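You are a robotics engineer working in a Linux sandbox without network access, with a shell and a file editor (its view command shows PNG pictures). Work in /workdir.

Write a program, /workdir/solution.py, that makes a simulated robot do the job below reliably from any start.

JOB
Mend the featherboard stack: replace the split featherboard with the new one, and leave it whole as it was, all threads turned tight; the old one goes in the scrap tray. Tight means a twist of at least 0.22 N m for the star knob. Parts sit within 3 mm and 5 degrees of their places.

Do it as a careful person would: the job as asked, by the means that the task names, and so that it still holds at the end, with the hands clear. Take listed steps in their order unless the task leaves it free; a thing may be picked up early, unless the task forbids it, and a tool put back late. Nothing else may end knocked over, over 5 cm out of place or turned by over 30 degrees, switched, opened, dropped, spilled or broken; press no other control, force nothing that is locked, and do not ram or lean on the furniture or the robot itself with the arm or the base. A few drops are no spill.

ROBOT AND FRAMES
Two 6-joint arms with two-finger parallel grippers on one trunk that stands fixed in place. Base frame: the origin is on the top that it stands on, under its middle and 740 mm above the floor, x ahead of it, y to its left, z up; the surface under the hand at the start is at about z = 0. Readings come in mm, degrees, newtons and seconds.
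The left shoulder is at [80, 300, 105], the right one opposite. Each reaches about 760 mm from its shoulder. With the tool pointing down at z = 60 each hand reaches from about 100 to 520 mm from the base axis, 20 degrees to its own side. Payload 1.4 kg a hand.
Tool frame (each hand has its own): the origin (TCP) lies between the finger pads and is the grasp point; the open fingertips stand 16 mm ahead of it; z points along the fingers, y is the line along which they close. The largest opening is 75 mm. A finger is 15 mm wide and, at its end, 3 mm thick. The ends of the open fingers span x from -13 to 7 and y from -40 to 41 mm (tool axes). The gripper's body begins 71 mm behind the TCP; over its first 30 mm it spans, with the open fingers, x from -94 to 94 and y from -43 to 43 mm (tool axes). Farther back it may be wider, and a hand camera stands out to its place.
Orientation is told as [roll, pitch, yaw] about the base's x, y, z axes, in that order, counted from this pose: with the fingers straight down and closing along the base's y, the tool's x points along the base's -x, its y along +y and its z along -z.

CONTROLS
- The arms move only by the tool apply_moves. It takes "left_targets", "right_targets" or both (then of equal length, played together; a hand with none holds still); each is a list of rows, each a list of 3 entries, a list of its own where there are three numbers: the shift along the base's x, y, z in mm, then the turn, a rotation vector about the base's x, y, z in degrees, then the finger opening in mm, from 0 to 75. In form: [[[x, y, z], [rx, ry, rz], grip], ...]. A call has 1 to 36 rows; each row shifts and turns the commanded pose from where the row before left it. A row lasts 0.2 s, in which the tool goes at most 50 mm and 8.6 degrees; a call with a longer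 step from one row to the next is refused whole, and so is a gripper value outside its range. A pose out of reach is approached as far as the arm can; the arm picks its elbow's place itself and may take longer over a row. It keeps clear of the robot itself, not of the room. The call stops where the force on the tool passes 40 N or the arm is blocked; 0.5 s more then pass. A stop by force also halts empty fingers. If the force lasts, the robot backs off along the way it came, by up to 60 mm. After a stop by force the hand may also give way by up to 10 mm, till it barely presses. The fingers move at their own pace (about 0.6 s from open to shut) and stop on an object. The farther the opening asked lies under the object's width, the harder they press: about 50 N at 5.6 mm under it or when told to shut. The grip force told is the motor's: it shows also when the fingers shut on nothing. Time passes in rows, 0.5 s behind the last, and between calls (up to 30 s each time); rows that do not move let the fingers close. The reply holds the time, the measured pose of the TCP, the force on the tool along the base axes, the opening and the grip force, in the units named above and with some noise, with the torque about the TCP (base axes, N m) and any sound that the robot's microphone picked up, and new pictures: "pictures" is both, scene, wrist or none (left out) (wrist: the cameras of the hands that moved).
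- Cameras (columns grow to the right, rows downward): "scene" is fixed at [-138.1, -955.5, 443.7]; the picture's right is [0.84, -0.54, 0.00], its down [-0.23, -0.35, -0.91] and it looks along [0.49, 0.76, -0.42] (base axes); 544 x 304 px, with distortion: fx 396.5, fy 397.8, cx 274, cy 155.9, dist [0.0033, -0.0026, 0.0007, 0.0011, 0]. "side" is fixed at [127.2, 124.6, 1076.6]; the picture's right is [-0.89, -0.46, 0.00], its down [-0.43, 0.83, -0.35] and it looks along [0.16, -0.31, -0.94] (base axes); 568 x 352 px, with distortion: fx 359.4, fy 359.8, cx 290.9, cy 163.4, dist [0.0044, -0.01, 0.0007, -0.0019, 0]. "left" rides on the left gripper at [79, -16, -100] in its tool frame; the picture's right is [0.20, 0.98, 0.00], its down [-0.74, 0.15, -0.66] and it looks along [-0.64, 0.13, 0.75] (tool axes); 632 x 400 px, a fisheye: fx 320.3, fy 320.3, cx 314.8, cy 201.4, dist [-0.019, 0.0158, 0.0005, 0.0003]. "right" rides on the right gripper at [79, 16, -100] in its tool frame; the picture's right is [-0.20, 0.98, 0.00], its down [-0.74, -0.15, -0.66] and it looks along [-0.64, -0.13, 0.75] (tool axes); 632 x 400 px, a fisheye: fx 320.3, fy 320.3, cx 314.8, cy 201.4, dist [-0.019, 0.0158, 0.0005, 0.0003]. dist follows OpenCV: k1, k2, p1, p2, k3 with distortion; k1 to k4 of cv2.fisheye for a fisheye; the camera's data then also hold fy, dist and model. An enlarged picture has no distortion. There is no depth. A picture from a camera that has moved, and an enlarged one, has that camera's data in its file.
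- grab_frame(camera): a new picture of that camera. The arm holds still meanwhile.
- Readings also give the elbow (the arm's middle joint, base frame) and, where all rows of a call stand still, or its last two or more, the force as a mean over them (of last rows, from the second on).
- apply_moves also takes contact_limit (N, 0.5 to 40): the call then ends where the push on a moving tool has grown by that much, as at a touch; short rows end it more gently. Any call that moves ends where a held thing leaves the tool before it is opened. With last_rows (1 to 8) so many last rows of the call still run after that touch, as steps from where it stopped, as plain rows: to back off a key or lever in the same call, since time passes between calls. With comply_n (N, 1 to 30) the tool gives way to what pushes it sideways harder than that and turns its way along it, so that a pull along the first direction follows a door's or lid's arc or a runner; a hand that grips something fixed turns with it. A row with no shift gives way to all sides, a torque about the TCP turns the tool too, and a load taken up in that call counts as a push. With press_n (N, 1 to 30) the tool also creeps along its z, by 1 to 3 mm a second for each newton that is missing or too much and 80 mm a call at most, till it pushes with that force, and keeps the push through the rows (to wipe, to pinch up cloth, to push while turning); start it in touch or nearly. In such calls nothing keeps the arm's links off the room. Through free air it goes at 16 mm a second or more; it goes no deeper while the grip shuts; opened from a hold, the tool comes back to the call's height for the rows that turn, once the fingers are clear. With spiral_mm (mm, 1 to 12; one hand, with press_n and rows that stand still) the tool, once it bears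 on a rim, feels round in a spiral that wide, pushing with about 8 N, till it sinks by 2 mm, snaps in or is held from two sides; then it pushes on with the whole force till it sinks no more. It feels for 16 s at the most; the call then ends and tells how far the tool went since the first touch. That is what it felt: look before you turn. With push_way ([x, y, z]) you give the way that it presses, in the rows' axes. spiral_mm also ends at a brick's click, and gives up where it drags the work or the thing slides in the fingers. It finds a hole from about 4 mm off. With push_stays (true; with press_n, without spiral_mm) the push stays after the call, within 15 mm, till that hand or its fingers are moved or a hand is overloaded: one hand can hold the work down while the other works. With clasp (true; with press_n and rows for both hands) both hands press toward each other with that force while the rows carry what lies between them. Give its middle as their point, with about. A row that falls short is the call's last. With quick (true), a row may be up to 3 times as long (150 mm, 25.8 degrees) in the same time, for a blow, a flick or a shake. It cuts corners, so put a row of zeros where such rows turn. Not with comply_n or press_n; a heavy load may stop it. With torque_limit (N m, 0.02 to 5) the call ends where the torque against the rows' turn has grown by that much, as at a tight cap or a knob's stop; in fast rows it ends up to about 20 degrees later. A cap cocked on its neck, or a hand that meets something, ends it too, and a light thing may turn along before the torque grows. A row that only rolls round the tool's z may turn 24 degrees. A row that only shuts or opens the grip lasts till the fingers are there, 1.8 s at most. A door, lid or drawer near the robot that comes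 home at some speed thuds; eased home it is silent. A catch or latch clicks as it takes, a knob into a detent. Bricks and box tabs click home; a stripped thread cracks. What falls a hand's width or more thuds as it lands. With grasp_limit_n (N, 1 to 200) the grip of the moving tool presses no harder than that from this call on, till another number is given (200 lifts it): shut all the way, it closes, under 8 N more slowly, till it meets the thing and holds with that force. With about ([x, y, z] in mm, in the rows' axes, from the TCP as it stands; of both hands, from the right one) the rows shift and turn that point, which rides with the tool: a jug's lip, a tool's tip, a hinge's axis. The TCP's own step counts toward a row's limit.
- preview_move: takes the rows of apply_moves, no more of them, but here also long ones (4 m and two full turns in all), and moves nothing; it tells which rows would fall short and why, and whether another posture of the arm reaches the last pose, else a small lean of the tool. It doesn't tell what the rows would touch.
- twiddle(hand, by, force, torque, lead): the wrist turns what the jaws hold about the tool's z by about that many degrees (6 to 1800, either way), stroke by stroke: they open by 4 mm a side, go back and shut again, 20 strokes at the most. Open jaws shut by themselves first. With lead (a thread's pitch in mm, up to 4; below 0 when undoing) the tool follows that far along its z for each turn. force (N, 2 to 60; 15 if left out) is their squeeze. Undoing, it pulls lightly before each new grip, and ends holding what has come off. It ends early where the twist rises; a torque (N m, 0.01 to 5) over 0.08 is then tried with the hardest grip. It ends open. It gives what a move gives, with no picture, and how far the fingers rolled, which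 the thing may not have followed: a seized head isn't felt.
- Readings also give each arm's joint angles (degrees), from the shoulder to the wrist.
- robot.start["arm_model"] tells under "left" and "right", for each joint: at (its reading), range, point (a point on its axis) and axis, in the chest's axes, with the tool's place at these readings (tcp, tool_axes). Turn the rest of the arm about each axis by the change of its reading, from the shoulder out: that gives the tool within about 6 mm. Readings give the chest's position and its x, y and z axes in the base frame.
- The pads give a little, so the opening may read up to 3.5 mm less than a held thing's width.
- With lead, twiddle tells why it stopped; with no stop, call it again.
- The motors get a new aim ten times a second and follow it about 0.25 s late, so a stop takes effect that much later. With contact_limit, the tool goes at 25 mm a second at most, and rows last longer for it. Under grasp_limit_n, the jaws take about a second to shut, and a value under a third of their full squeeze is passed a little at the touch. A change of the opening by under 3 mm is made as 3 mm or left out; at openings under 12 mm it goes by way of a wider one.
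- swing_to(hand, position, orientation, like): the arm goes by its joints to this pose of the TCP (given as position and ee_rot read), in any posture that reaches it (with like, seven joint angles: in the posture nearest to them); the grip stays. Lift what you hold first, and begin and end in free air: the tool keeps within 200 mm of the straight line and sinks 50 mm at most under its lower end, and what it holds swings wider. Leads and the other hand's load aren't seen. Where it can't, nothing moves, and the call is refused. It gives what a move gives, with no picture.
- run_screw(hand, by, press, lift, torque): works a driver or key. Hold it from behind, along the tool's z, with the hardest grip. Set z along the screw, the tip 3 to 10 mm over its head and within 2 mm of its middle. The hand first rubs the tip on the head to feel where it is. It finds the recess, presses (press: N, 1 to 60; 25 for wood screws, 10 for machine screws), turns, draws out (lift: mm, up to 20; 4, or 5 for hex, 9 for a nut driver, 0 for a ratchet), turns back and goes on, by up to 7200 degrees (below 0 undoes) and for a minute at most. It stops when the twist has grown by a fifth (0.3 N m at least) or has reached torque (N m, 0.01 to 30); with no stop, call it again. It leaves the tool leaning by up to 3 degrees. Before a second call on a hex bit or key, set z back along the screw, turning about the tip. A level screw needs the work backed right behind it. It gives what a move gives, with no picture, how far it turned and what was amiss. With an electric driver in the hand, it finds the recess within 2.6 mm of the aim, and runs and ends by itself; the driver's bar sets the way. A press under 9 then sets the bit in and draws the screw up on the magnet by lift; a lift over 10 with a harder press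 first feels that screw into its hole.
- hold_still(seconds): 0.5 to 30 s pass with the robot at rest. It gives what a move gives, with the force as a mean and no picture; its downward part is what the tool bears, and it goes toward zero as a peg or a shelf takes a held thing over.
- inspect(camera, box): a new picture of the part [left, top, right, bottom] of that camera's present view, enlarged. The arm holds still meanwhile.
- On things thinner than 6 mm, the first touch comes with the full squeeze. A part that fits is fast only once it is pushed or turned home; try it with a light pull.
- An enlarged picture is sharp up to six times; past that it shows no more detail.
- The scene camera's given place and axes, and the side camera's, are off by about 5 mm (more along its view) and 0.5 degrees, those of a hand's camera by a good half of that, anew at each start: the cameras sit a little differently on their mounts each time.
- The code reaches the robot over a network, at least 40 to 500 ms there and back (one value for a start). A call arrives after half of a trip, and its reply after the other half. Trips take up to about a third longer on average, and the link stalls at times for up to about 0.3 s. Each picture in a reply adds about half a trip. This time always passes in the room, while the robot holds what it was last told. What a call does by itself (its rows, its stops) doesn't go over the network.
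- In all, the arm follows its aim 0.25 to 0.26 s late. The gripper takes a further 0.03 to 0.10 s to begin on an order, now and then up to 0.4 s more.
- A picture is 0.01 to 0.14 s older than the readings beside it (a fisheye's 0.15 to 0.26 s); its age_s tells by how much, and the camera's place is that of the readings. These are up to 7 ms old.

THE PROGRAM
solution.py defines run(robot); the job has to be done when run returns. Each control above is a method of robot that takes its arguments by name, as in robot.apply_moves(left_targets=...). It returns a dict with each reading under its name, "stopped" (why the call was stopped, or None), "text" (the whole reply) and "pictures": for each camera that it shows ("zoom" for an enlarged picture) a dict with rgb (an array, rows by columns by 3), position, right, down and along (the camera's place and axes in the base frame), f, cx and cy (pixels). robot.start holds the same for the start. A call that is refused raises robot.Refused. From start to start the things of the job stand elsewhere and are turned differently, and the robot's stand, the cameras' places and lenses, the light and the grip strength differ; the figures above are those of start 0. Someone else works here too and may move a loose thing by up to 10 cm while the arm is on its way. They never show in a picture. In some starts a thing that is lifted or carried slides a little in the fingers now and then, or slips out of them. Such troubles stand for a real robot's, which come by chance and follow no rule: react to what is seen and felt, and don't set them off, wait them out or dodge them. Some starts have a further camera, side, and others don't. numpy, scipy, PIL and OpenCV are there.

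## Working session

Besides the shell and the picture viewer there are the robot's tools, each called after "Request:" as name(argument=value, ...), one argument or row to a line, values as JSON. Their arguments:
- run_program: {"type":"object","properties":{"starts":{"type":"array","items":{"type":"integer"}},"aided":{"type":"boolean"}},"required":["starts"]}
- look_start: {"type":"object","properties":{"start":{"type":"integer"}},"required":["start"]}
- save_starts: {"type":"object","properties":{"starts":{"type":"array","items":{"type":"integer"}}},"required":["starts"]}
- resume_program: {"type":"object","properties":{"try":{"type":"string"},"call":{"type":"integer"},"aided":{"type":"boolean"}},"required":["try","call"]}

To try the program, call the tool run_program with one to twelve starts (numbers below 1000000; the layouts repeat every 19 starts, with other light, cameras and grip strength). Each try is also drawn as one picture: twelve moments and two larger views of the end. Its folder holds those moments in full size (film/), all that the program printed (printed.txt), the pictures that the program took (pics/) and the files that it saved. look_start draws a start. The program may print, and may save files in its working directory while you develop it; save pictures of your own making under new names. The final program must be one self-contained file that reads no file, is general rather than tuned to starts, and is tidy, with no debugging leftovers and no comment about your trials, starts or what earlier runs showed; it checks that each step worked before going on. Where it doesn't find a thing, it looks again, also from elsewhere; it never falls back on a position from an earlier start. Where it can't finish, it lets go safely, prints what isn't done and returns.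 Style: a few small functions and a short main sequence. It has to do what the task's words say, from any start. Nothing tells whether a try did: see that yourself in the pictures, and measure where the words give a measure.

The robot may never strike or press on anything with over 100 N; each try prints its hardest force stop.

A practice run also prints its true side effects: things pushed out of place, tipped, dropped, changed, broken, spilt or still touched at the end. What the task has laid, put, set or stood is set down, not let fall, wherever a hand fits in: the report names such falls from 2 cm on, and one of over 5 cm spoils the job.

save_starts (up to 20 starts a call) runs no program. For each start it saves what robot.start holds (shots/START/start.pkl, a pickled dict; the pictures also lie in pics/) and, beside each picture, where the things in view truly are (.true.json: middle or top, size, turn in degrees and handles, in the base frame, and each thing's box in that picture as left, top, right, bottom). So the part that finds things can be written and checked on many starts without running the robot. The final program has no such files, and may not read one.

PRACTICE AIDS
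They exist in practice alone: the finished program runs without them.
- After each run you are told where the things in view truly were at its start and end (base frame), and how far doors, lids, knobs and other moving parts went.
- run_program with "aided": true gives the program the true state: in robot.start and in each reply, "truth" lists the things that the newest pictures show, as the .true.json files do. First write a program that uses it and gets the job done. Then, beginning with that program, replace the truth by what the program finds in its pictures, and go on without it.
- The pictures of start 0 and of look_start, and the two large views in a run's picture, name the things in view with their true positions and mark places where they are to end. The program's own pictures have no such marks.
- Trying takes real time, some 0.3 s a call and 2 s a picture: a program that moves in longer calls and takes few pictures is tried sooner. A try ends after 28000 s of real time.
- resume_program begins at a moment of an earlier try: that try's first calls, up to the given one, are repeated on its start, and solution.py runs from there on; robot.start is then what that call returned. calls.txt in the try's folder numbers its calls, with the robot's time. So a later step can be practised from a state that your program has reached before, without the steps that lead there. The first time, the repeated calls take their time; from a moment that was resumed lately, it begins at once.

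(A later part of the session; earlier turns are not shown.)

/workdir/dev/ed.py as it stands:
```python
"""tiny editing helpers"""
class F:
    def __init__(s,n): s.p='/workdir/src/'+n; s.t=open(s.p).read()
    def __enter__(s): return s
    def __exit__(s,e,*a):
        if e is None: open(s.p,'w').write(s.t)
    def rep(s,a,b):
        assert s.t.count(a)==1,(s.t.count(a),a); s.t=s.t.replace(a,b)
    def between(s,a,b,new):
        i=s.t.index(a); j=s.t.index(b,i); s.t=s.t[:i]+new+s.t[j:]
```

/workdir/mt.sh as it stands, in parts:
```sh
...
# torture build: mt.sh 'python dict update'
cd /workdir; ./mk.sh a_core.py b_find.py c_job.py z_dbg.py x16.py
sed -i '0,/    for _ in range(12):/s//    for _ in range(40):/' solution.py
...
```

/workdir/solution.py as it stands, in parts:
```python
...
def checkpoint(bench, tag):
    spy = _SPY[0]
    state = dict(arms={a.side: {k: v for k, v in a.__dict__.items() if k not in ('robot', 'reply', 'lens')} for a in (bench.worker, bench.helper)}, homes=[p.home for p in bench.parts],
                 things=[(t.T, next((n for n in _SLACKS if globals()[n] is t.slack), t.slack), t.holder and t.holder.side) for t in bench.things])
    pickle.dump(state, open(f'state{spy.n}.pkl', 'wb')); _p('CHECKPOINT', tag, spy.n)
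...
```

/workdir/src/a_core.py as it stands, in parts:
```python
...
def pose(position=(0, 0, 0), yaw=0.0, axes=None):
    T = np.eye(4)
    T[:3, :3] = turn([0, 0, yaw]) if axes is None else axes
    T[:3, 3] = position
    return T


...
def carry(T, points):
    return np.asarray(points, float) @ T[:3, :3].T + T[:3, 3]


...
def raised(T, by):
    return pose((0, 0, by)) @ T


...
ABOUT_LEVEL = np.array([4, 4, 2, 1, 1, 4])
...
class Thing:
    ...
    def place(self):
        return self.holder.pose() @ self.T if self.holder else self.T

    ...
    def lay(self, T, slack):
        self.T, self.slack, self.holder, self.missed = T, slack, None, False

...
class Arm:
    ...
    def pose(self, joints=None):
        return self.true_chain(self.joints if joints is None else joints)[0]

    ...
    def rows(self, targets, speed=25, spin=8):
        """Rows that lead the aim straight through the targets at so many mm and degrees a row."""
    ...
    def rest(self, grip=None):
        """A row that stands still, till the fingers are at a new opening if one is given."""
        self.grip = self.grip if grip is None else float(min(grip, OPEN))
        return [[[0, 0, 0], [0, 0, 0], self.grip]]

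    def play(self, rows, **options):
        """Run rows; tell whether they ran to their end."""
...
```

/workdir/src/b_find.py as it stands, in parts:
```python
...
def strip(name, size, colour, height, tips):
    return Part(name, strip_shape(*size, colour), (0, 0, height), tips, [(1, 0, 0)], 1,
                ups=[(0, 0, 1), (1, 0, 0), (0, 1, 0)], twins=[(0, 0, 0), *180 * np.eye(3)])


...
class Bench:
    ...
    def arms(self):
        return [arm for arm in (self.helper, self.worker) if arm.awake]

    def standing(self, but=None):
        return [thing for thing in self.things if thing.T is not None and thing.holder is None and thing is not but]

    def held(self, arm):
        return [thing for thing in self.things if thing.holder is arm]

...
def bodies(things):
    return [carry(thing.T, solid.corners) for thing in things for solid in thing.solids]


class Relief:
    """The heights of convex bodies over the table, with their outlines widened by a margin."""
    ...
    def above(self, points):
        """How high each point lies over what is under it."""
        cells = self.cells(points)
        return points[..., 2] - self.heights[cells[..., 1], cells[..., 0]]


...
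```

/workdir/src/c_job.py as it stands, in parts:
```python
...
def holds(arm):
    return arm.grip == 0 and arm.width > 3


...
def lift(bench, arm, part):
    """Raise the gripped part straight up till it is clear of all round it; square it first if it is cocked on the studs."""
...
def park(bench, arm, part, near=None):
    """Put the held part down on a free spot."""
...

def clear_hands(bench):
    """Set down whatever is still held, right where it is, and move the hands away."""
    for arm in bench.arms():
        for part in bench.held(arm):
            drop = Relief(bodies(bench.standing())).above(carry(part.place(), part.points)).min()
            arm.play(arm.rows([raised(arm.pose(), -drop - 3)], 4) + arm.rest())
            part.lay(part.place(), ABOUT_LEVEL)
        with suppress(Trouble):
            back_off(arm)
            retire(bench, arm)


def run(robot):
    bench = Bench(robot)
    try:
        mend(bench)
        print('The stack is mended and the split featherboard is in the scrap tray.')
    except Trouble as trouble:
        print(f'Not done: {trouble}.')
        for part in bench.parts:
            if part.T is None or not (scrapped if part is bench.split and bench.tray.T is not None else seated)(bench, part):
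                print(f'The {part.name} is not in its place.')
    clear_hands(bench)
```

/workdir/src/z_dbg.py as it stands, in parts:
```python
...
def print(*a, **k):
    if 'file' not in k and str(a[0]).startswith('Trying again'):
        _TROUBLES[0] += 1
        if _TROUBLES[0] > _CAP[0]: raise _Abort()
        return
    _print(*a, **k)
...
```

```bash
cd /workdir && sed -n 311,609p src/b_find.py; cat src/x17.py; cat src/z_dbg.py
```

```text
    """Two hand poses at about a height, turned well apart, from which the camera sees the most of these points."""
    def worth(H):
        hand = Thing('hand', arm.hand().solids, H)
        shown = visible(Shot(arm, arm.lens, bench.standing() + [hand]), points, H @ arm.mount).mean()
        return shown - abs(arm.spelt(H)[3] - arm.spelt(arm.pose())[3]) / 1000

    middle, height = pose(points.mean(0)), np.clip(height, 100, 145)
    bearing, radius = arm.bearing(middle), np.clip(norm(middle[:2, 3] - arm.foot()), 165, 600 - 2 * height)
    spots = carry(pose((*arm.foot(), height), bearing), np.r_[circle(0, 1), circle(30, 4)] + (radius, 0, 0))
    poses = [hand_pose(spot, bearing + yaw) for spot in spots for yaw in range(-105, 106, 35)]
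    poses = sorted((H for H in poses if arm.room(H) > 2), key=worth, reverse=True)
    return poses[:1] + [H for H in poses if abs(wrap(yaw_of(H) - yaw_of(poses[0]))) > 60][:1]


# ---------------------------------------------------------------- finding things

def visible(shot, points, camera=None):
    """Which of these points the shot shows, or would show with the camera at another pose."""
    back = inv(shot.arm.camera() if camera is None else camera)
    P = carry(back, points)
    free = shot.view.shows(P)
    scene = [(solid, back @ thing.place()) for thing in shot.screens for solid in thing.solids]
    free[free] = cast(scene, unit(P[free]))[0] > norm(P[free], axis=1) - 3
    return free


def tint(colours):
    """Colours on a scale on which light and shade count for little."""
    logs = np.log(np.asarray(colours, np.float32) + 15)
    return logs - 0.7 * logs.mean(-1, keepdims=True)


def blurred(image, *widths):
    return sum(cv2.GaussianBlur(image, (0, 0), width) * width for width in widths)


class Clues:
    """What each pixel of a fisheye picture says for a thing: its colour, and edges that nothing known explains."""

    def __init__(self, shot, thing, limit=FENCE + 20):
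        arm, view, screens = shot
        self.view, self.camera, self.thing = view, arm.camera(), thing
        self.points, self.normals = skin(thing.corners, 100)
        image = cv2.resize(view.image, None, fx=0.5, fy=0.5, interpolation=cv2.INTER_AREA)
        self.shape = image.shape[:2]
        rays = view.rays(np.indices(self.shape)[::-1].reshape(2, -1).T * 2 + 0.5)
        scene = [(solid, inv(self.camera) @ other.place()) for other in screens for solid in other.solids]
        self.depth, hit, _ = cast(scene, rays)
        self.rays = rays @ self.camera[:3, :3].T
        spots = carry(self.camera, rays * np.minimum(self.depth, self.camera[2, 3] / np.maximum(-self.rays[:, 2], 0.01))[:, None])
        hand = np.array([solid.colour == 'finger' for solid, _ in scene] + [False])[hit].reshape(self.shape)
        near = (view.shows(100 * rays) & (self.rays[:, 2] < -0.5) & ~maximum_filter(hand, 5).ravel()
                & (spots[:, 0] < limit) & (carry(inv(arm.base), spots)[:, 0] > FEET))
        bare = near & (hit < 0)

        colours = tint(image).reshape(-1, 3)
        plain = bare & (self.rays[:, 2] < -0.7) & (norm(colours - tint(COLOURS['table']), axis=1) < 0.5)
        if plain.any():
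            colours += tint(COLOURS['table']) - np.median(colours[plain], axis=0)
        known = tint([COLOURS[solid.colour] for solid, _ in scene] + [COLOURS['table']])[hit]
        step = tint(COLOURS[thing.colour]) - known
        size = norm(step, axis=1) + 1e-6
        share = ((colours - known) * step).sum(1) / size ** 2
        astray = norm(colours - known - share[:, None] * step, axis=1) / size
        sheen = 0.25 * (thing.colour == 'metal') * (hit >= 0)  # gloss makes any surface look a little like metal
        fill = np.clip(3 * (share - astray - sheen) - 1, -1, 1) * np.clip(size / 0.3, 0, 1) ** 2 * np.where(astray > 0.7, 0.4, 1)
        self.fill = blurred((fill * near).reshape(self.shape), 1).ravel()
        self.seeds = self.fill > 0.3
        self.grain = None
        if thing.colour == 'metal':  # bright metal has the table's colour
            self.grain = grain(image, (bare | self.seeds).reshape(self.shape)).ravel()
            self.seeds |= np.abs(self.grain) > 0.6

    def cells(self, pixels):
        return np.ravel_multi_index(np.rint(pixels / 2 - 0.25).astype(int).T[::-1], self.shape, mode='clip')

    def score(self, R, t):
        """For poses given as rotations and shifts: about the share of the thing's outline that the picture bears out."""
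        R, t = R.transpose(0, 2, 1) @ self.camera[:3, :3], (t[:, None] - self.camera[:3, 3]) @ self.camera[:3, :3]
        P = (self.points @ R + t).reshape(-1, 3)
        k = self.cells(self.view.project(P))
        area = np.abs(((self.normals @ R).reshape(-1, 3) * unit(P)).sum(1))
        score = 2 * (self.fill[k] * area * (norm(P, axis=1) < self.depth[k] + 6)).reshape(len(R), -1).mean(1)
        if self.grain is not None:
            solid = self.thing.solids[0]
            a, b = (self.view.project((points[::3] @ R + t).reshape(-1, 3)) for points in (solid.points, solid.points + solid.ways))
            score += (self.grain[self.cells(a)] * (unit(b - a) @ (1, -1j)) ** 2).real.reshape(len(R), -1).mean(1)
        return score

    def climb(self, score, rest=None, ground=None):
        """Poses that score well, the best first: at a given rest, or tumbled anyhow onto the ground."""
        def dropped(R, t):
            if ground:
                t[:, 2] -= ground.above(np.r_[self.points, self.thing.corners[::3]] @ R.transpose(0, 2, 1) + t[:, None]).min(1)
            return R, t

        if self.seeds.sum() < 20:
            return []
        count, kept, brood, axes = (8000, 80, 20, (1, 1, 1)) if ground else (3000, 40, 12, (0, 0, 1))
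        R = Rotation.from_quat(RANDOM.normal(size=(count, 4)) * (*axes, 1)).as_matrix() @ (np.eye(3) if ground else rest[:3, :3])
        offset = np.einsum('nij,nj->ni', R, RANDOM.choice(self.points, count))
        level = -(self.points @ R[:, 2].T).min(0) if ground else rest[2, 3]
        k = RANDOM.choice(np.flatnonzero(self.seeds), count)
        distance = np.minimum((level + offset[:, 2] - self.camera[2, 3]) / self.rays[k, 2], self.depth[k] if ground else np.inf)
        R, t = dropped(R, self.camera[:3, 3] + self.rays[k] * distance[:, None] - offset)
        best = np.argsort(-score(R, t))[:kept]
        for spread in np.geomspace(12, 1, 10):
            steps = RANDOM.normal(size=(kept * brood, 2, 3)) * [(1, 1, 0), axes] * spread
            steps[::brood] = 0
            R, t = R[best].repeat(brood, 0), t[best].repeat(brood, 0)
            turned = Rotation.from_rotvec(1.3 * steps[:, 1], degrees=True).as_matrix() @ R
            R, t = dropped(turned, t + steps[:, 0] + (R - turned) @ self.thing.middle)
            scores = score(R, t)
            best = scores.reshape(kept, brood).argmax(1) + np.arange(kept) * brood
        return [(scores[k], pose(t[k], axes=R[k])) for k in best[np.argsort(-scores[best])] if scores[k] > 0.12]


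def grain(image, free):
    """The sharp edges in the free part of a picture, as complex numbers with twice the angle of their direction."""
    light = np.log(image.mean(2) + 15)
    light -= cv2.GaussianBlur(light, (0, 0), 2)
    way = cv2.Scharr(light, -1, 0, 1) / 32 - 1j * cv2.Scharr(light, -1, 1, 0) / 32
    way = way ** 2 / (np.abs(way) ** 2 + max(5 * np.median(np.abs(way[free])), 0.012) ** 2)
    way *= cv2.erode(free.astype(np.uint8), np.ones((7, 7)))
    return (blurred(way.real, 1, 3) + 1j * blurred(way.imag, 1, 3)) / 2


def twin_near(thing, T, near):
    """Of the poses in which the thing looks as it does at T, the one that is nearest to a rest and least turned from near."""
    return max((T @ twin for twin in thing.twins),
               key=lambda T: 30 * max(rest[2, :3] @ T[2, :3] for rest in thing.rests) + (T[:3, :3] * near[:3, :3]).sum())


def distinct(thing, guesses, count):
    """The first few of these poses that differ from one another."""
    kept = []
    for score, T in guesses:
        if len(kept) < count and all(np.abs(gap(T @ twin, other)).max() > 20 for _, other in kept for twin in thing.twins):
            kept.append((score, T))
    return kept


def guesses(bench, shots, thing):
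    """Poses at which the shots may show a loose thing, each with its slack; the likeliest first."""
    def score(R, t):
        return sum(c.score(R, t) for c in clues) / len(clues)

    clues = [Clues(shot, thing) for shot in shots]
    richest = max(clues, key=lambda c: c.seeds.sum())
    found = [(*guess, ABOUT_LEVEL) for rest in thing.rests for guess in distinct(thing, richest.climb(score, rest), 2)]
    if thing in bench.parts:
        ground = Relief([corners for corners in bodies(bench.standing(thing)) if np.ptp(corners[:, 0]) > 10])
        found += [(*guess, ASKEW) for guess in distinct(thing, richest.climb(score, ground=ground), 5)]
    found = sorted((guess for guess in found if guess[1][0, 3] < FENCE + 15), key=lambda guess: -guess[0])
    return [(T, slack) for score, T, slack in found if score > 0.5 * found[0][0]]


def come_to_rest(bench, thing):
    """Lay a loose thing flat if it nearly lies so; else tell how much it speaks against its pose that it should fall."""
    others = bodies(bench.standing(thing))
    ground, points = Relief(others), carry(thing.T, thing.points)
    rest, T = max(product(thing.rests, thing.T @ np.array(thing.twins)), key=lambda pair: pair[0][2, :3] @ pair[1][2, :3])
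    lean = np.degrees(np.cross(T[:3, :3] @ rest[2, :3], UPRIGHT))
    flat = at_height(nudge(np.r_[0, 0, 0, lean], thing.centre()) @ T, rest[2, 3])
    if norm(carry(flat - T, thing.corners), axis=1).max() < 5 and ground.above(carry(flat, thing.points)).min() > -1.5:
        thing.lay(flat, LYING)
        return 0
    thing.lay(thing.T, ABOUT_LEVEL)
    beside = Relief(others, 3).above(points)
    sunk_or_floating = thing.bottom() < -4 or ground.above(points).min() > 3
    unpropped = np.maximum(beside, beside - points[:, 2] + 4).min() > 3
    return 0.05 + 0.15 * sunk_or_floating + 0.15 * unpropped


def identify(bench, shots, thing, tries):
    """Fit the thing to the shots from each of these poses and slacks; keep the best fit if it is a sure one."""
    best, most = (0.0, 0, thing.T, thing.slack), 0.52
    for thing.T, thing.slack in tries:
        for _ in range(2):
            trial = [shot._replace(arm=copy(shot.arm)) for shot in shots]
            fit(trial, [thing])
        thing.match += 0.25 * np.mean([thing.texture(shot) for shot in trial])
        if thing.match > 0.6 and thing.edges > min(thing.size / 2, 60):
            whole = thing.holder or any(visible(shot, carry(thing.T, thing.corners)).mean() > 0.6 for shot in trial)
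            merit = thing.match - (come_to_rest(bench, thing) if thing.loose() else 0)
            if whole and merit > most:
                best, most = (thing.match, thing.edges, thing.T, thing.slack), merit
    thing.match, thing.edges, thing.T, thing.slack = best
    return thing.seen()


def look_for(bench, arm, thing, places, tries):
    """Take shots from these places, and identify the thing in them; give the likeliest poses even if none is sure."""
    shots, thing.T = [], None
    for place in places:
        travel(bench, arm, place)
        shots.append(bench.look(arm, None))
    tries = tries + guesses(bench, shots, thing)
    if identify(bench, shots, thing, tries) and thing in bench.parts:
        turned = [thing.T @ nudge(np.r_[0, 0, 0, half_turn], thing.middle) for half_turn in 180 * np.eye(3)]
        identify(bench, shots, thing, [(thing.T, thing.slack)] + [(T, ASKEW) for T in turned])
    return tries if thing.T is None else [(thing.T, ASKEW)]


def search(bench, arm, thing, near):
    """Look for a thing from one place after another, first round a pose, and from two sides at what may be it."""
    thing.lay(None, LYING)
    around = at_height(near, 15)[:3, 3] + circle(60, 12)
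    for place in viewpoints(bench, arm, around, 140) + sorted(vantages(arm), key=lambda place: apart(place, near)):
        with suppress(Trouble):
            for T, slack in look_for(bench, arm, thing, [place], [])[:1]:
                thing.T, corners = None, carry(T, thing.corners)
                closer = viewpoints(bench, arm, corners, max(corners[:, 2].max() + 65, 0.7 * thing.size))
                look_for(bench, arm, thing, closer or [place], [(T, slack)])
        if thing.T is not None:
            thing.T = twin_near(thing, thing.T, near)
            return True
    return False


def find(bench, thing, near):
    """Find a thing that lies loose, with the other arm if the working arm does not see it."""
    if search(bench, bench.worker, thing, near):
        return
    call_helper(bench)
    found = search(bench, bench.helper, thing, near)
    retire(bench, bench.helper)
    if not found:
        raise Trouble(f'the {thing.name} is nowhere to be seen')


def retire(bench, arm):
    travel(bench, arm, vantage(arm, -5, 200))


def wake(arm):
    """Raise the hand and learn how its camera sits, with the bare table behind the fingers."""
    arm.awake = True
    arm.go(at_height(arm.pose(), 132))
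    for bearing in (0, 30, -30):
        arm.go(vantage(arm, bearing, 130, 128))
        if arm.find_mount():
            return
    raise Trouble(f'the {arm.side} camera does not show the fingers')


def call_helper(bench):
    retire(bench, bench.worker)
    if not bench.helper.awake:
        bench.helper.base = bench.worker.base
        wake(bench.helper)


def lock_on(bench, arm):
    """Tie the arm to the station's frame, if its camera shows the stack from where it is."""
    view, read, doubt = arm.picture(None), arm.camera(), arm.doubt
    marks = [Thing(t.name, t.solids, t.T) for t in (bench.station, bench.split, bench.spacer, bench.red, bench.bar)]

    def matches():
        arm.error = np.zeros(9)
        for _ in range(3):
            arm.doubt = doubt
            fit([Shot(arm, view, [arm.hand(), *bench.knobs])], marks)
        return sum(t.match * t.edges for t in marks) > 0.6 * max(sum(t.edges for t in marks), 400)

    def score(R, t):
        return sum(c.score(R, t + R @ (c.thing.seat - bench.red.seat)[:3, 3]) for c in clues)

    clues = [Clues(Shot(arm, view, [arm.hand()]), part, np.inf) for part in (bench.red, bench.spacer, *bench.knobs)]
    for c in clues:
        c.fill = np.clip(c.fill, -0.15, 0.3 if c.thing in bench.knobs else 1)  # the parts hide one another
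    for _, T in distinct(bench.red, clues[0].climb(score, bench.red.seat), 8):
        arm.base = bench.red.seat @ inv(T)
        if matches():
            base = arm.camera() @ inv(read)
            arm.base = pose((*base[:2, 3], 0), yaw_of(base))
            if matches():
                arm.doubt = 4 * arm.doubt
                return True
    arm.base, arm.error, arm.doubt = np.eye(4), np.zeros(9), doubt
    return False


def survey(bench):
    """Find the stack, learn the arm's errors on it, and find the tray and the new featherboard."""
    arm = bench.worker
    wake(arm)
    for place in vantages(arm):
        arm.go(place)
        if lock_on(bench, arm):
            break
    else:
        raise Trouble('the stack is nowhere to be seen')
    for side in (-1, 1):
        travel(bench, arm, hand_pose((0, 45 * side, 125), 60 * side))
        bench.look(arm, None)
        bench.look(arm)
    find(bench, bench.tray, vantage(arm, -30, 350))
    find(bench, bench.new, vantage(arm, 45, 330))

_bu = build_up; _n = [0]
def build_up(bench, parts):
    _n[0] += 1
    if _n[0] == 1:
        _p('FIRST ROUND', _bu(bench, parts), [k.T[2, 3] for k in bench.knobs]); return False
    if bench.worker.base[1, 3] < 275:
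        return _bu(bench, parts)
    move(bench, parts[0], stack, seated); take(bench, parts[1]); bring(bench, bench.worker, parts[1], at_height(parts[1].seat, 90))
    raise Trouble('this is a test')


# ======== development hooks
import pickle, os, sys, traceback, time as _time
_N = [0]
_LOG = []
_OUT = open('dbg.txt', 'w')
_SPY = [None]
def _p(*a):
    print(*a, file=_OUT, flush=True)
def _draw(arm, view, things, screens):
    e = Edges(view, arm.camera(), things, screens)
    im = np.ascontiguousarray(view.image[..., ::-1]).astype(np.uint8)
    if len(e.P):
        r, v = e.offsets(3)
        for i, u in enumerate(e.pixel):
            c = (255, 128, 0) if e.crease[i] else (0, 255, 0) if v[i] > .35 and abs(r[i]) < 1.6 else (255, 0, 255) if v[i] > .35 else (0, 255, 255)
            cv2.circle(im, tuple(np.int32(u * 16)), 11, c, -1, cv2.LINE_AA, 4)
    return im
_SHORT = {'station': 'st', 'scrap tray': 'tray', 'split featherboard': 'old', 'new featherboard': 'new', 'red featherboard': 'red', 'clamp bar': 'bar', 'star knob': 'knob', 'spacer': 'sp'}
def _v(x):
    return '(' + ' '.join(f'{a:.1f}' for a in x) + ')'
import warnings; warnings.filterwarnings('ignore', message='Gimbal')
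def _six(T):
    return _v(np.r_[T[:3, 3], Rotation.from_matrix(T[:3, :3]).as_euler('xyz', degrees=True)])
def _state(bench, arm):
    return dict(error=arm.error.copy(), doubt=arm.doubt.copy(), mount=arm.mount.copy(), base=arm.base.copy(), joints=arm.joints.copy(), width=arm.width, side=arm.side,
                things=[(None if t.T is None else t.T.copy(), t.slack, t.holder and t.holder.side) for t in bench.things])
_look = Bench.look
def _blook(self, arm, box=CLOSE_UP, subject=None):
    before = arm.pose(); things = self.standing() + self.held(arm); Ts = [t.T for t in things]; pre = _state(self, arm)
    shot = _look(self, arm, box, subject); view = shot.view
    _N[0] += 1
    _p(f'  look {_N[0]} c{_SPY[0].n}', arm.side[0], _v(np.r_[arm.pose()[:3, 3], hand_angles(arm.pose())]), 'moved', _v(gap(arm.pose(), before)[:3]),
       ' '.join(f'[{"*" if t.holder else ""}{_SHORT[t.name]} {t.match:.2f}/{t.edges}' + (' ' + _v(gap(t.T, T)[[0, 1, 2, 5]]) if np.abs(gap(t.T, T)).max() > 1 else '') + ']' for t, T in zip(things, Ts) if t.edges >= 15))
    cv2.imwrite(f'look{_N[0]:03d}.jpg', _draw(arm, view, things, [arm.hand()]), [cv2.IMWRITE_JPEG_QUALITY, 85])
    _LOG.append(('fit', dict(n=_N[0], pic=view.call, pre=pre, post=_state(self, arm))))
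    return shot
Bench.look = _blook
_identify = identify
def identify(bench, shots, thing, poses):
    before = thing.T
    r = _identify(bench, shots, thing, poses)
    _p('  identify', thing.name, f'{len(shots)}x{len(poses)}', r, f'{thing.match:.2f}/{thing.edges}', _six(thing.place()) if thing.T is not None else None, f'tilt {tilt_of(thing.place()):.0f}' if r else '', 'PROPPED' * (thing.slack is ABOUT_LEVEL), '' if r else 'TRUE ' + _truth(thing))
    if r: cv2.imwrite(f'look{_N[0]:03d}i.jpg', _draw(shots[-1].arm, shots[-1].view, [thing], shots[-1].screens), [cv2.IMWRITE_JPEG_QUALITY, 85])
    return r
def _trace(name):
    f = globals().get(name)
    if f is None: return
    def g(*a, **k):
        parts = [x for x in a if isinstance(x, Thing)]
        _p(f'> {name}', *[t.name + ' ' + (_six(t.place()) if t.T is not None else '') for t in parts], f'c{_SPY[0].n} t{_SPY[0].t}')
        try:
            r = f(*a, **k)
        except Trouble as e:
            _p(f'! {name}: {e}'); raise
        if name in ('slip_over', 'locate', 'find', 'set_down', 'regrasp'): _p(f'< {name}', *[_six(t.place()) + ' mid ' + _v(t.centre()) + f' tilt {tilt_of(t.place()):.0f} TRUE ' + _truth(t) for t in parts if t.T is not None], f'c{_SPY[0].n}')
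        return r
    globals()[name] = g
for _n in 'survey find locate pick park scrap stack slip_over unscrew screw_on retighten on_studs recover call_helper set_down regrasp drag hand_over take_apart clear_hands'.split(): _trace(_n)
_tighten = tighten
def tighten(arm, knob):
    r = _tighten(arm, knob)
    if r or arm.twist > .15: _p('  tighten', r, arm.twist, f'z {knob.T[2, 3]:.1f}', f'c{_SPY[0].n}')
    return r
_vinit = View.__init__
def _vi(self, picture):
    _vinit(self, picture); self.call = picture.get('call')
View.__init__ = _vi
class _Spy:
    def __init__(self, robot):
        self._r = robot; self.start = robot.start; self.Refused = robot.Refused; self.n = 0; self.t = 0; self.truth = {}
    def __getattr__(self, name):
        def call(**kw):
            r = getattr(self._r, name)(**kw); self.n += 1; self.t = r.get('time', self.t)
            for p in r.get('pictures', {}).values(): p['call'] = self.n
            _LOG.append((name, kw, r))
            if r.get('stopped') and 'torque grew' not in r['stopped']: _p(f'  call {self.n} {name} STOPPED:', r['stopped'])
            for line in r.get('text', '').split('\n'):
                if 'sound' in line or 'hear' in line or 'short' in line: _p(f'  call {self.n}', line)
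            return r
        return call
_run = run
def run(robot):
    np.set_printoptions(suppress=True, linewidth=220)
    _LOG.append(('start', {}, robot.start)); pickle.dump(robot.start, open('start.pkl', 'wb'))
    _SPY[0] = _Spy(robot)
    try:
        _run(_SPY[0])
    except Trouble as e:
        print('TROUBLE', e); _p(traceback.format_exc())
    finally:
        pickle.dump(_LOG, open('log.pkl', 'wb'))
_SLACKS = ['FIXED', 'SEATED', 'THREADED', 'LYING', 'ASKEW', 'ABOUT_LEVEL']
def checkpoint(bench, tag):
    spy = _SPY[0]
    state = dict(arms={a.side: {k: v for k, v in a.__dict__.items() if k not in ('robot', 'reply', 'lens')} for a in (bench.worker, bench.helper)}, homes=[p.home for p in bench.parts],
                 things=[(t.T, next((n for n in _SLACKS if globals()[n] is t.slack), t.slack), t.holder and t.holder.side) for t in bench.things])
    pickle.dump(state, open(f'state{spy.n}.pkl', 'wb')); _p('CHECKPOINT', tag, spy.n)
def restore(robot, run, n):
    state = pickle.load(open(f'/workdir/runs/{run}/state{n}.pkl', 'rb'))
    first = pickle.load(open(f'/workdir/runs/{run}/start.pkl', 'rb'))
    now = robot.start; robot.start = first
    pickle.dump(first, open('start.pkl', 'wb'))
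    bench = Bench(robot); arms = {a.side: a for a in (bench.worker, bench.helper)}
    for a in arms.values(): a.__dict__.update(state['arms'][a.side])
    for t, (T, slack, side) in zip(bench.things, state['things']): t.T, t.slack, t.holder = T, globals()[slack] if isinstance(slack, str) else slack, side and arms[side]
    for p, h in zip(bench.parts, state['homes']): p.home = h
    return bench
_NAMES = {'spacer': 'spacer block'}
def _truth(thing):
    """the true pose of the nearest thing of that name in the newest picture, in the station's frame"""
    out = []
    for e in _LOG[::-1]:
        if len(e) == 3 and e[2].get('truth'):
            y0 = next((t['centre'][1] for t in _LOG[0][2].get('truth', []) if t['name'] == 'spacer block' and 'centre' in t), 0)
            out = [f"({t['centre'][0] - 350:.0f} {t['centre'][1] - y0:.0f} {t['centre'][2]:.0f} yaw {wrap(t.get('yaw', 0) + 90):.0f} tilt {t.get('tilt', 0)})" for t in e[2]['truth'] if t['name'] == _NAMES.get(thing.name, thing.name) and 'centre' in t]
            break
    return ' '.join(out)

_CAP = [5]
class _Abort(Exception): pass
_TROUBLES = [0]
_print = print
def print(*a, **k):
    if 'file' not in k and str(a[0]).startswith('Trying again'):
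        _TROUBLES[0] += 1
        if _TROUBLES[0] > _CAP[0]: raise _Abort()
        return
    _print(*a, **k)
_move0 = move
def move(bench, part, deliver, done):
    _TROUBLES[0] = 0
    _move0(bench, part, deliver, done)
_run1 = run
def run(robot):
    try: _run1(robot)
    except _Abort: print('ABORTED'); _p('ABORTED')
```

```bash
cd /workdir && python3 - <<'EOF'
import sys; sys.path.insert(0,'dev')
from ed import F
with F('c_job.py') as f:
    f.rep('''def clear_hands(bench):
    """Set down whatever is still held, right where it is, and move the hands away."""
    for arm in bench.arms():
        for part in bench.held(arm):
            drop = Relief(bodies(bench.standing())).above(carry(part.place(), part.points)).min()
            arm.play(arm.rows([raised(arm.pose(), -drop - 3)], 4) + arm.rest())
            part.lay(part.place(), ABOUT_LEVEL)
        with suppress(Trouble):
''','''def put_away(bench, arm, part):
    """Park a part that is still in the hand; failing that, lower it right where it is."""
    with suppress(Trouble):
        lift(bench, arm, part)
        park(bench, arm, part)
    if part.holder:
        drop = Relief(bodies(bench.standing())).above(carry(part.place(), part.points)).min()
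        arm.play(arm.rows([raised(arm.pose(), -(drop + 3) * holds(arm))], 4) + arm.rest())
        part.lay(part.place(), ABOUT_LEVEL)


def clear_hands(bench):
    for arm in bench.arms():
        for part in bench.held(arm):
            put_away(bench, arm, part)
        with suppress(Trouble):
''')
    f.rep('''                print(f'The {part.name} is not in its place.')
    clear_hands(bench)''','''                print(f'The {part.name} is not in its place.')
    finally:
        clear_hands(bench)''')
EOF
tail -45 src/c_job.py; ./mk.sh a_core.py b_find.py c_job.py z_dbg.py x17.py; ls runs | tail -8; grep -h "not\|Not" runs/049*/printed.txt | head -20
```

```text
    upper = [bench.spacer, bench.red, bench.bar]
    survey(bench)
    plan_parking(bench, upper + bench.knobs[::-1])
    checkpoint(bench, 'survey')
    take_apart(bench, upper)
    move(bench, bench.split, scrap, scrapped)
    checkpoint(bench, 'apart')
    if not build_up(bench, [bench.new] + upper):
        take_apart(bench, upper)
        if not build_up(bench, upper):
            raise Trouble('the knobs are tight, but stand higher than before')


def put_away(bench, arm, part):
    """Park a part that is still in the hand; failing that, lower it right where it is."""
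    with suppress(Trouble):
        lift(bench, arm, part)
        park(bench, arm, part)
    if part.holder:
        drop = Relief(bodies(bench.standing())).above(carry(part.place(), part.points)).min()
        arm.play(arm.rows([raised(arm.pose(), -(drop + 3) * holds(arm))], 4) + arm.rest())
        part.lay(part.place(), ABOUT_LEVEL)


def clear_hands(bench):
    for arm in bench.arms():
        for part in bench.held(arm):
            put_away(bench, arm, part)
        with suppress(Trouble):
            back_off(arm)
            retire(bench, arm)


def run(robot):
    bench = Bench(robot)
    try:
        mend(bench)
        print('The stack is mended and the split featherboard is in the scrap tray.')
    except Trouble as trouble:
        print(f'Not done: {trouble}.')
        for part in bench.parts:
            if part.T is None or not (scrapped if part is bench.split and bench.tray.T is not None else seated)(bench, part):
                print(f'The {part.name} is not in its place.')
    finally:
        clear_hands(bench)
047_start220
047_start221
047_start222
048_start220
049_start217
049_start221
049_start223
049_start224
Not done: this is a test.
The red featherboard is not in its place.
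The clamp bar is not in its place.
The star knob is not in its place.
The star knob is not in its place.
Not done: this is a test.
The red featherboard is not in its place.
The clamp bar is not in its place.
The star knob is not in its place.
The star knob is not in its place.
Not done: this is a test.
The red featherboard is not in its place.
The clamp bar is not in its place.
The star knob is not in its place.
The star knob is not in its place.
```

```bash
cd /workdir && cat > final.sh <<'EOF'
#!/bin/bash
cd /workdir/src; cat a_core.py b_find.py c_job.py | grep -v '^\s*checkpoint(' > "${1:-../solution.py}"; python3 -m py_compile "${1:-../solution.py}"
EOF
chmod +x final.sh; ./final.sh /tmp/clean.py; python3 -m pyflakes /tmp/clean.py 2>&1 | head; python3 - <<'EOF'
import ast,re,collections
s=open('/tmp/clean.py').read()
t=ast.parse(s)
names=collections.Counter(re.findall(r'[A-Za-z_]\w*',s))
defs=set()
for n in ast.walk(t):
    if isinstance(n,(ast.FunctionDef,ast.ClassDef)): defs.add(n.name)
    if isinstance(n,ast.alias): defs.add(n.asname or n.name)
    if isinstance(n,ast.Name) and isinstance(n.ctx,ast.Store): defs.add(n.id)
    if isinstance(n,ast.Attribute) and isinstance(n.ctx,ast.Store): defs.add(n.attr)
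    if isinstance(n,ast.arg): defs.add(n.arg)
print([d for d in defs if names[d]<2])
# unused args
for n in ast.walk(t):
    if isinstance(n,ast.FunctionDef):
        used={m.id for m in ast.walk(n) if isinstance(m,ast.Name)}
        un=[a.arg for a in n.args.args if a.arg not in used and a.arg!='self']
        if un: print(n.name,un)
print(len(s.split('\n')), max(map(len,s.split('\n'))))
print(re.findall(r'truth|open\(|pickle|checkpoint|start \d|trial\w*',s))
EOF
```

```text
python3.13: No module named pyflakes
[]
on_top ['step']
seated ['bench']
texture ['shot']
1799 139
['trial', 'trial', 'trial', 'trial']
```

Request:
run_program(
  starts=[217,223],
  aided=true,
)

```text
start 217: the program ran to its end; ended at 1630 s after 830 calls; force stops 0; side effects: none; picture: runs/050_start217/film.png
truly, at the start (base frame, mm): new featherboard middle [217.0, -26.0, 7.0], turned -73.0 degrees; spacer block middle [350.0, -300.0, 29.0], turned -90.0 degrees; red featherboard middle [359.0, -300.0, 45.0], turned -90.0 degrees; clamp bar middle [350.0, -300.0, 56.0], turned -90.0 degrees; star knob middle [350.0, -260.0, 73.0], turned -90.0 degrees; star knob middle [350.0, -340.0, 73.0], turned -90.0 degrees; split featherboard middle [359.0, -300.0, 13.0], turned -90.0 degrees; scrap tray top [345.0, -590.0, 4.0], turned -90.0 degrees; leaflet middle [670.0, -319.0, 133.0], turned -95.0 degrees; scrap tray middle [345.0, -590.0, 16.0], turned -90.0 degrees
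truly, at the end (base frame, mm): new featherboard middle [359.0, -300.0, 13.0], turned -90.0 degrees; spacer block middle [351.0, -299.0, 29.0], turned -90.0 degrees; red featherboard middle [370.0, -111.0, 7.0], turned -90.0 degrees; clamp bar middle [241.0, -489.0, 4.0], turned -90.0 degrees; star knob middle [210.0, -231.0, 13.0], turned -120.0 degrees; star knob middle [379.0, -441.0, 13.0], turned 30.0 degrees; split featherboard middle [346.0, -591.0, 11.0], turned -90.0 degrees; scrap tray top [345.0, -590.0, 4.0], turned -90.0 degrees; scrap tray middle [345.0, -590.0, 16.0], turned -90.0 degrees; leaflet middle [670.0, -319.0, 133.0], turned -95.0 degrees
Not done: this is a test.
The red featherboard is not in its place.
The clamp bar is not in its place.
The star knob is not in its place.
The star knob is not in its place.

start 223: the program ran to its end; ended at 1445 s after 795 calls; force stops 0; side effects: none; picture: runs/050_start223/film.png
truly, at the start (base frame, mm): new featherboard middle [261.0, -29.0, 7.0], turned 80.0 degrees; spacer block middle [350.0, -250.0, 29.0], turned -90.0 degrees; red featherboard middle [359.0, -250.0, 45.0], turned -90.0 degrees; clamp bar middle [350.0, -250.0, 56.0], turned -90.0 degrees; star knob middle [350.0, -210.0, 73.0], turned -90.0 degrees; star knob middle [350.0, -290.0, 73.0], turned -90.0 degrees; split featherboard middle [359.0, -250.0, 13.0], turned -90.0 degrees; scrap tray top [345.0, -540.0, 4.0], turned -90.0 degrees; scrap tray middle [345.0, -540.0, 16.0], turned -90.0 degrees; leaflet middle [677.0, -248.0, 133.0], turned -97.0 degrees
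truly, at the end (base frame, mm): new featherboard middle [359.0, -250.0, 13.0], turned -91.0 degrees; spacer block middle [351.0, -250.0, 29.0], turned -90.0 degrees; red featherboard middle [220.0, -410.0, 7.0], turned -90.0 degrees; clamp bar middle [361.0, -69.0, 4.0], turned -60.0 degrees; star knob middle [210.0, -161.0, 13.0], turned -120.0 degrees; star knob middle [230.0, -520.0, 13.0], turned 0.0 degrees; split featherboard middle [346.0, -542.0, 11.0], turned -90.0 degrees; scrap tray top [345.0, -540.0, 4.0], turned -90.0 degrees; scrap tray middle [345.0, -540.0, 16.0], turned -90.0 degrees; leaflet middle [677.0, -248.0, 133.0], turned -97.0 degrees
Not done: this is a test.
The red featherboard is not in its place.
The clamp bar is not in its place.
The star knob is not in its place.
The star knob is not in its place.
```

```bash
cd /workdir && sed -i 's/\btrial\b/copies/g' src/b_find.py && grep -n "copies" src/b_find.py && ./final.sh && cp solution.py final_v1.py && mkdir -p src_old7 && cp src/[abc]_*.py src_old7/ && grep -c checkpoint solution.py; cat > dev/judge.py <<'EOF'
import re,sys
def parse(line):
    out={}
    for m in re.finditer(r'([a-z ]+?) (middle|top) \[([^\]]+)\], turned (-?[\d.]+) degrees([^;]*)', line.split('mm):')[1]):
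        out.setdefault(m[1].strip()+' '+m[2],[]).append(([float(x) for x in m[3].split(',')],float(m[4]),m[5]))
    return out
EOF
ls runs/050_start217
```

```text
490:            copies = [shot._replace(arm=copy(shot.arm)) for shot in shots]
491:            fit(copies, [thing])
492:        thing.match += 0.25 * np.mean([thing.texture(shot) for shot in copies])
494:            whole = thing.holder or any(visible(shot, carry(thing.T, thing.corners)).mean() > 0.6 for shot in copies)
0
calls.txt
dbg.txt
film
film.png
log.pkl
look001.jpg
look002.jpg
look003.jpg
look004.jpg
look005.jpg
look006.jpg
look007.jpg
look007i.jpg
look008.jpg
look009.jpg
look010.jpg
look010i.jpg
look011.jpg
look012.jpg
look013.jpg
look014.jpg
look015.jpg
look016.jpg
look017.jpg
look018.jpg
look019.jpg
look020.jpg
look021.jpg
look022.jpg
look023.jpg
look024.jpg
look025.jpg
look026.jpg
look027.jpg
look028.jpg
look029.jpg
look030.jpg
look031.jpg
look032.jpg
look033.jpg
look034.jpg
look035.jpg
look036.jpg
look037.jpg
look038.jpg
look039.jpg
look040.jpg
look041.jpg
look042.jpg
look043.jpg
look044.jpg
look045.jpg
look046.jpg
look047.jpg
look048.jpg
look049.jpg
look050.jpg
look050i.jpg
look051.jpg
look052.jpg
look053.jpg
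look054.jpg
look055.jpg
look056.jpg
look057.jpg
look057i.jpg
look058.jpg
look059.jpg
look060.jpg
look061.jpg
look062.jpg
look063.jpg
look064.jpg
look064i.jpg
look065.jpg
look066.jpg
look067.jpg
look068.jpg
look069.jpg
look070.jpg
look071.jpg
look071i.jpg
look072.jpg
look073.jpg
look074.jpg
look075.jpg
look076.jpg
look077.jpg
look078.jpg
look079.jpg
look079i.jpg
look080.jpg
look081.jpg
look082.jpg
look083.jpg
look084.jpg
look085.jpg
look086.jpg
look086i.jpg
look087.jpg
look088.jpg
look088i.jpg
look089.jpg
look090.jpg
look091.jpg
look092.jpg
look093.jpg
look094.jpg
look095.jpg
look096.jpg
look097.jpg
look098.jpg
look099.jpg
look100.jpg
look101.jpg
look102.jpg
look103.jpg
look104.jpg
look105.jpg
look106.jpg
look107.jpg
look108.jpg
look109.jpg
look110.jpg
look111.jpg
look112.jpg
look113.jpg
look114.jpg
look115.jpg
look116.jpg
look117.jpg
look118.jpg
look119.jpg
look120.jpg
look121.jpg
look121i.jpg
look122.jpg
look123.jpg
look124.jpg
look125.jpg
look126.jpg
look127.jpg
look128.jpg
pics
printed.txt
solution.py
start.pkl
state173.pkl
state191.pkl
state211.pkl
state23.pkl
state233.pkl
state253.pkl
state280.pkl
state307.pkl
state334.pkl
state358.pkl
state470.pkl
state562.pkl
state649.pkl
state724.pkl
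state746.pkl
state764.pkl
state781.pkl
state98.pkl
```

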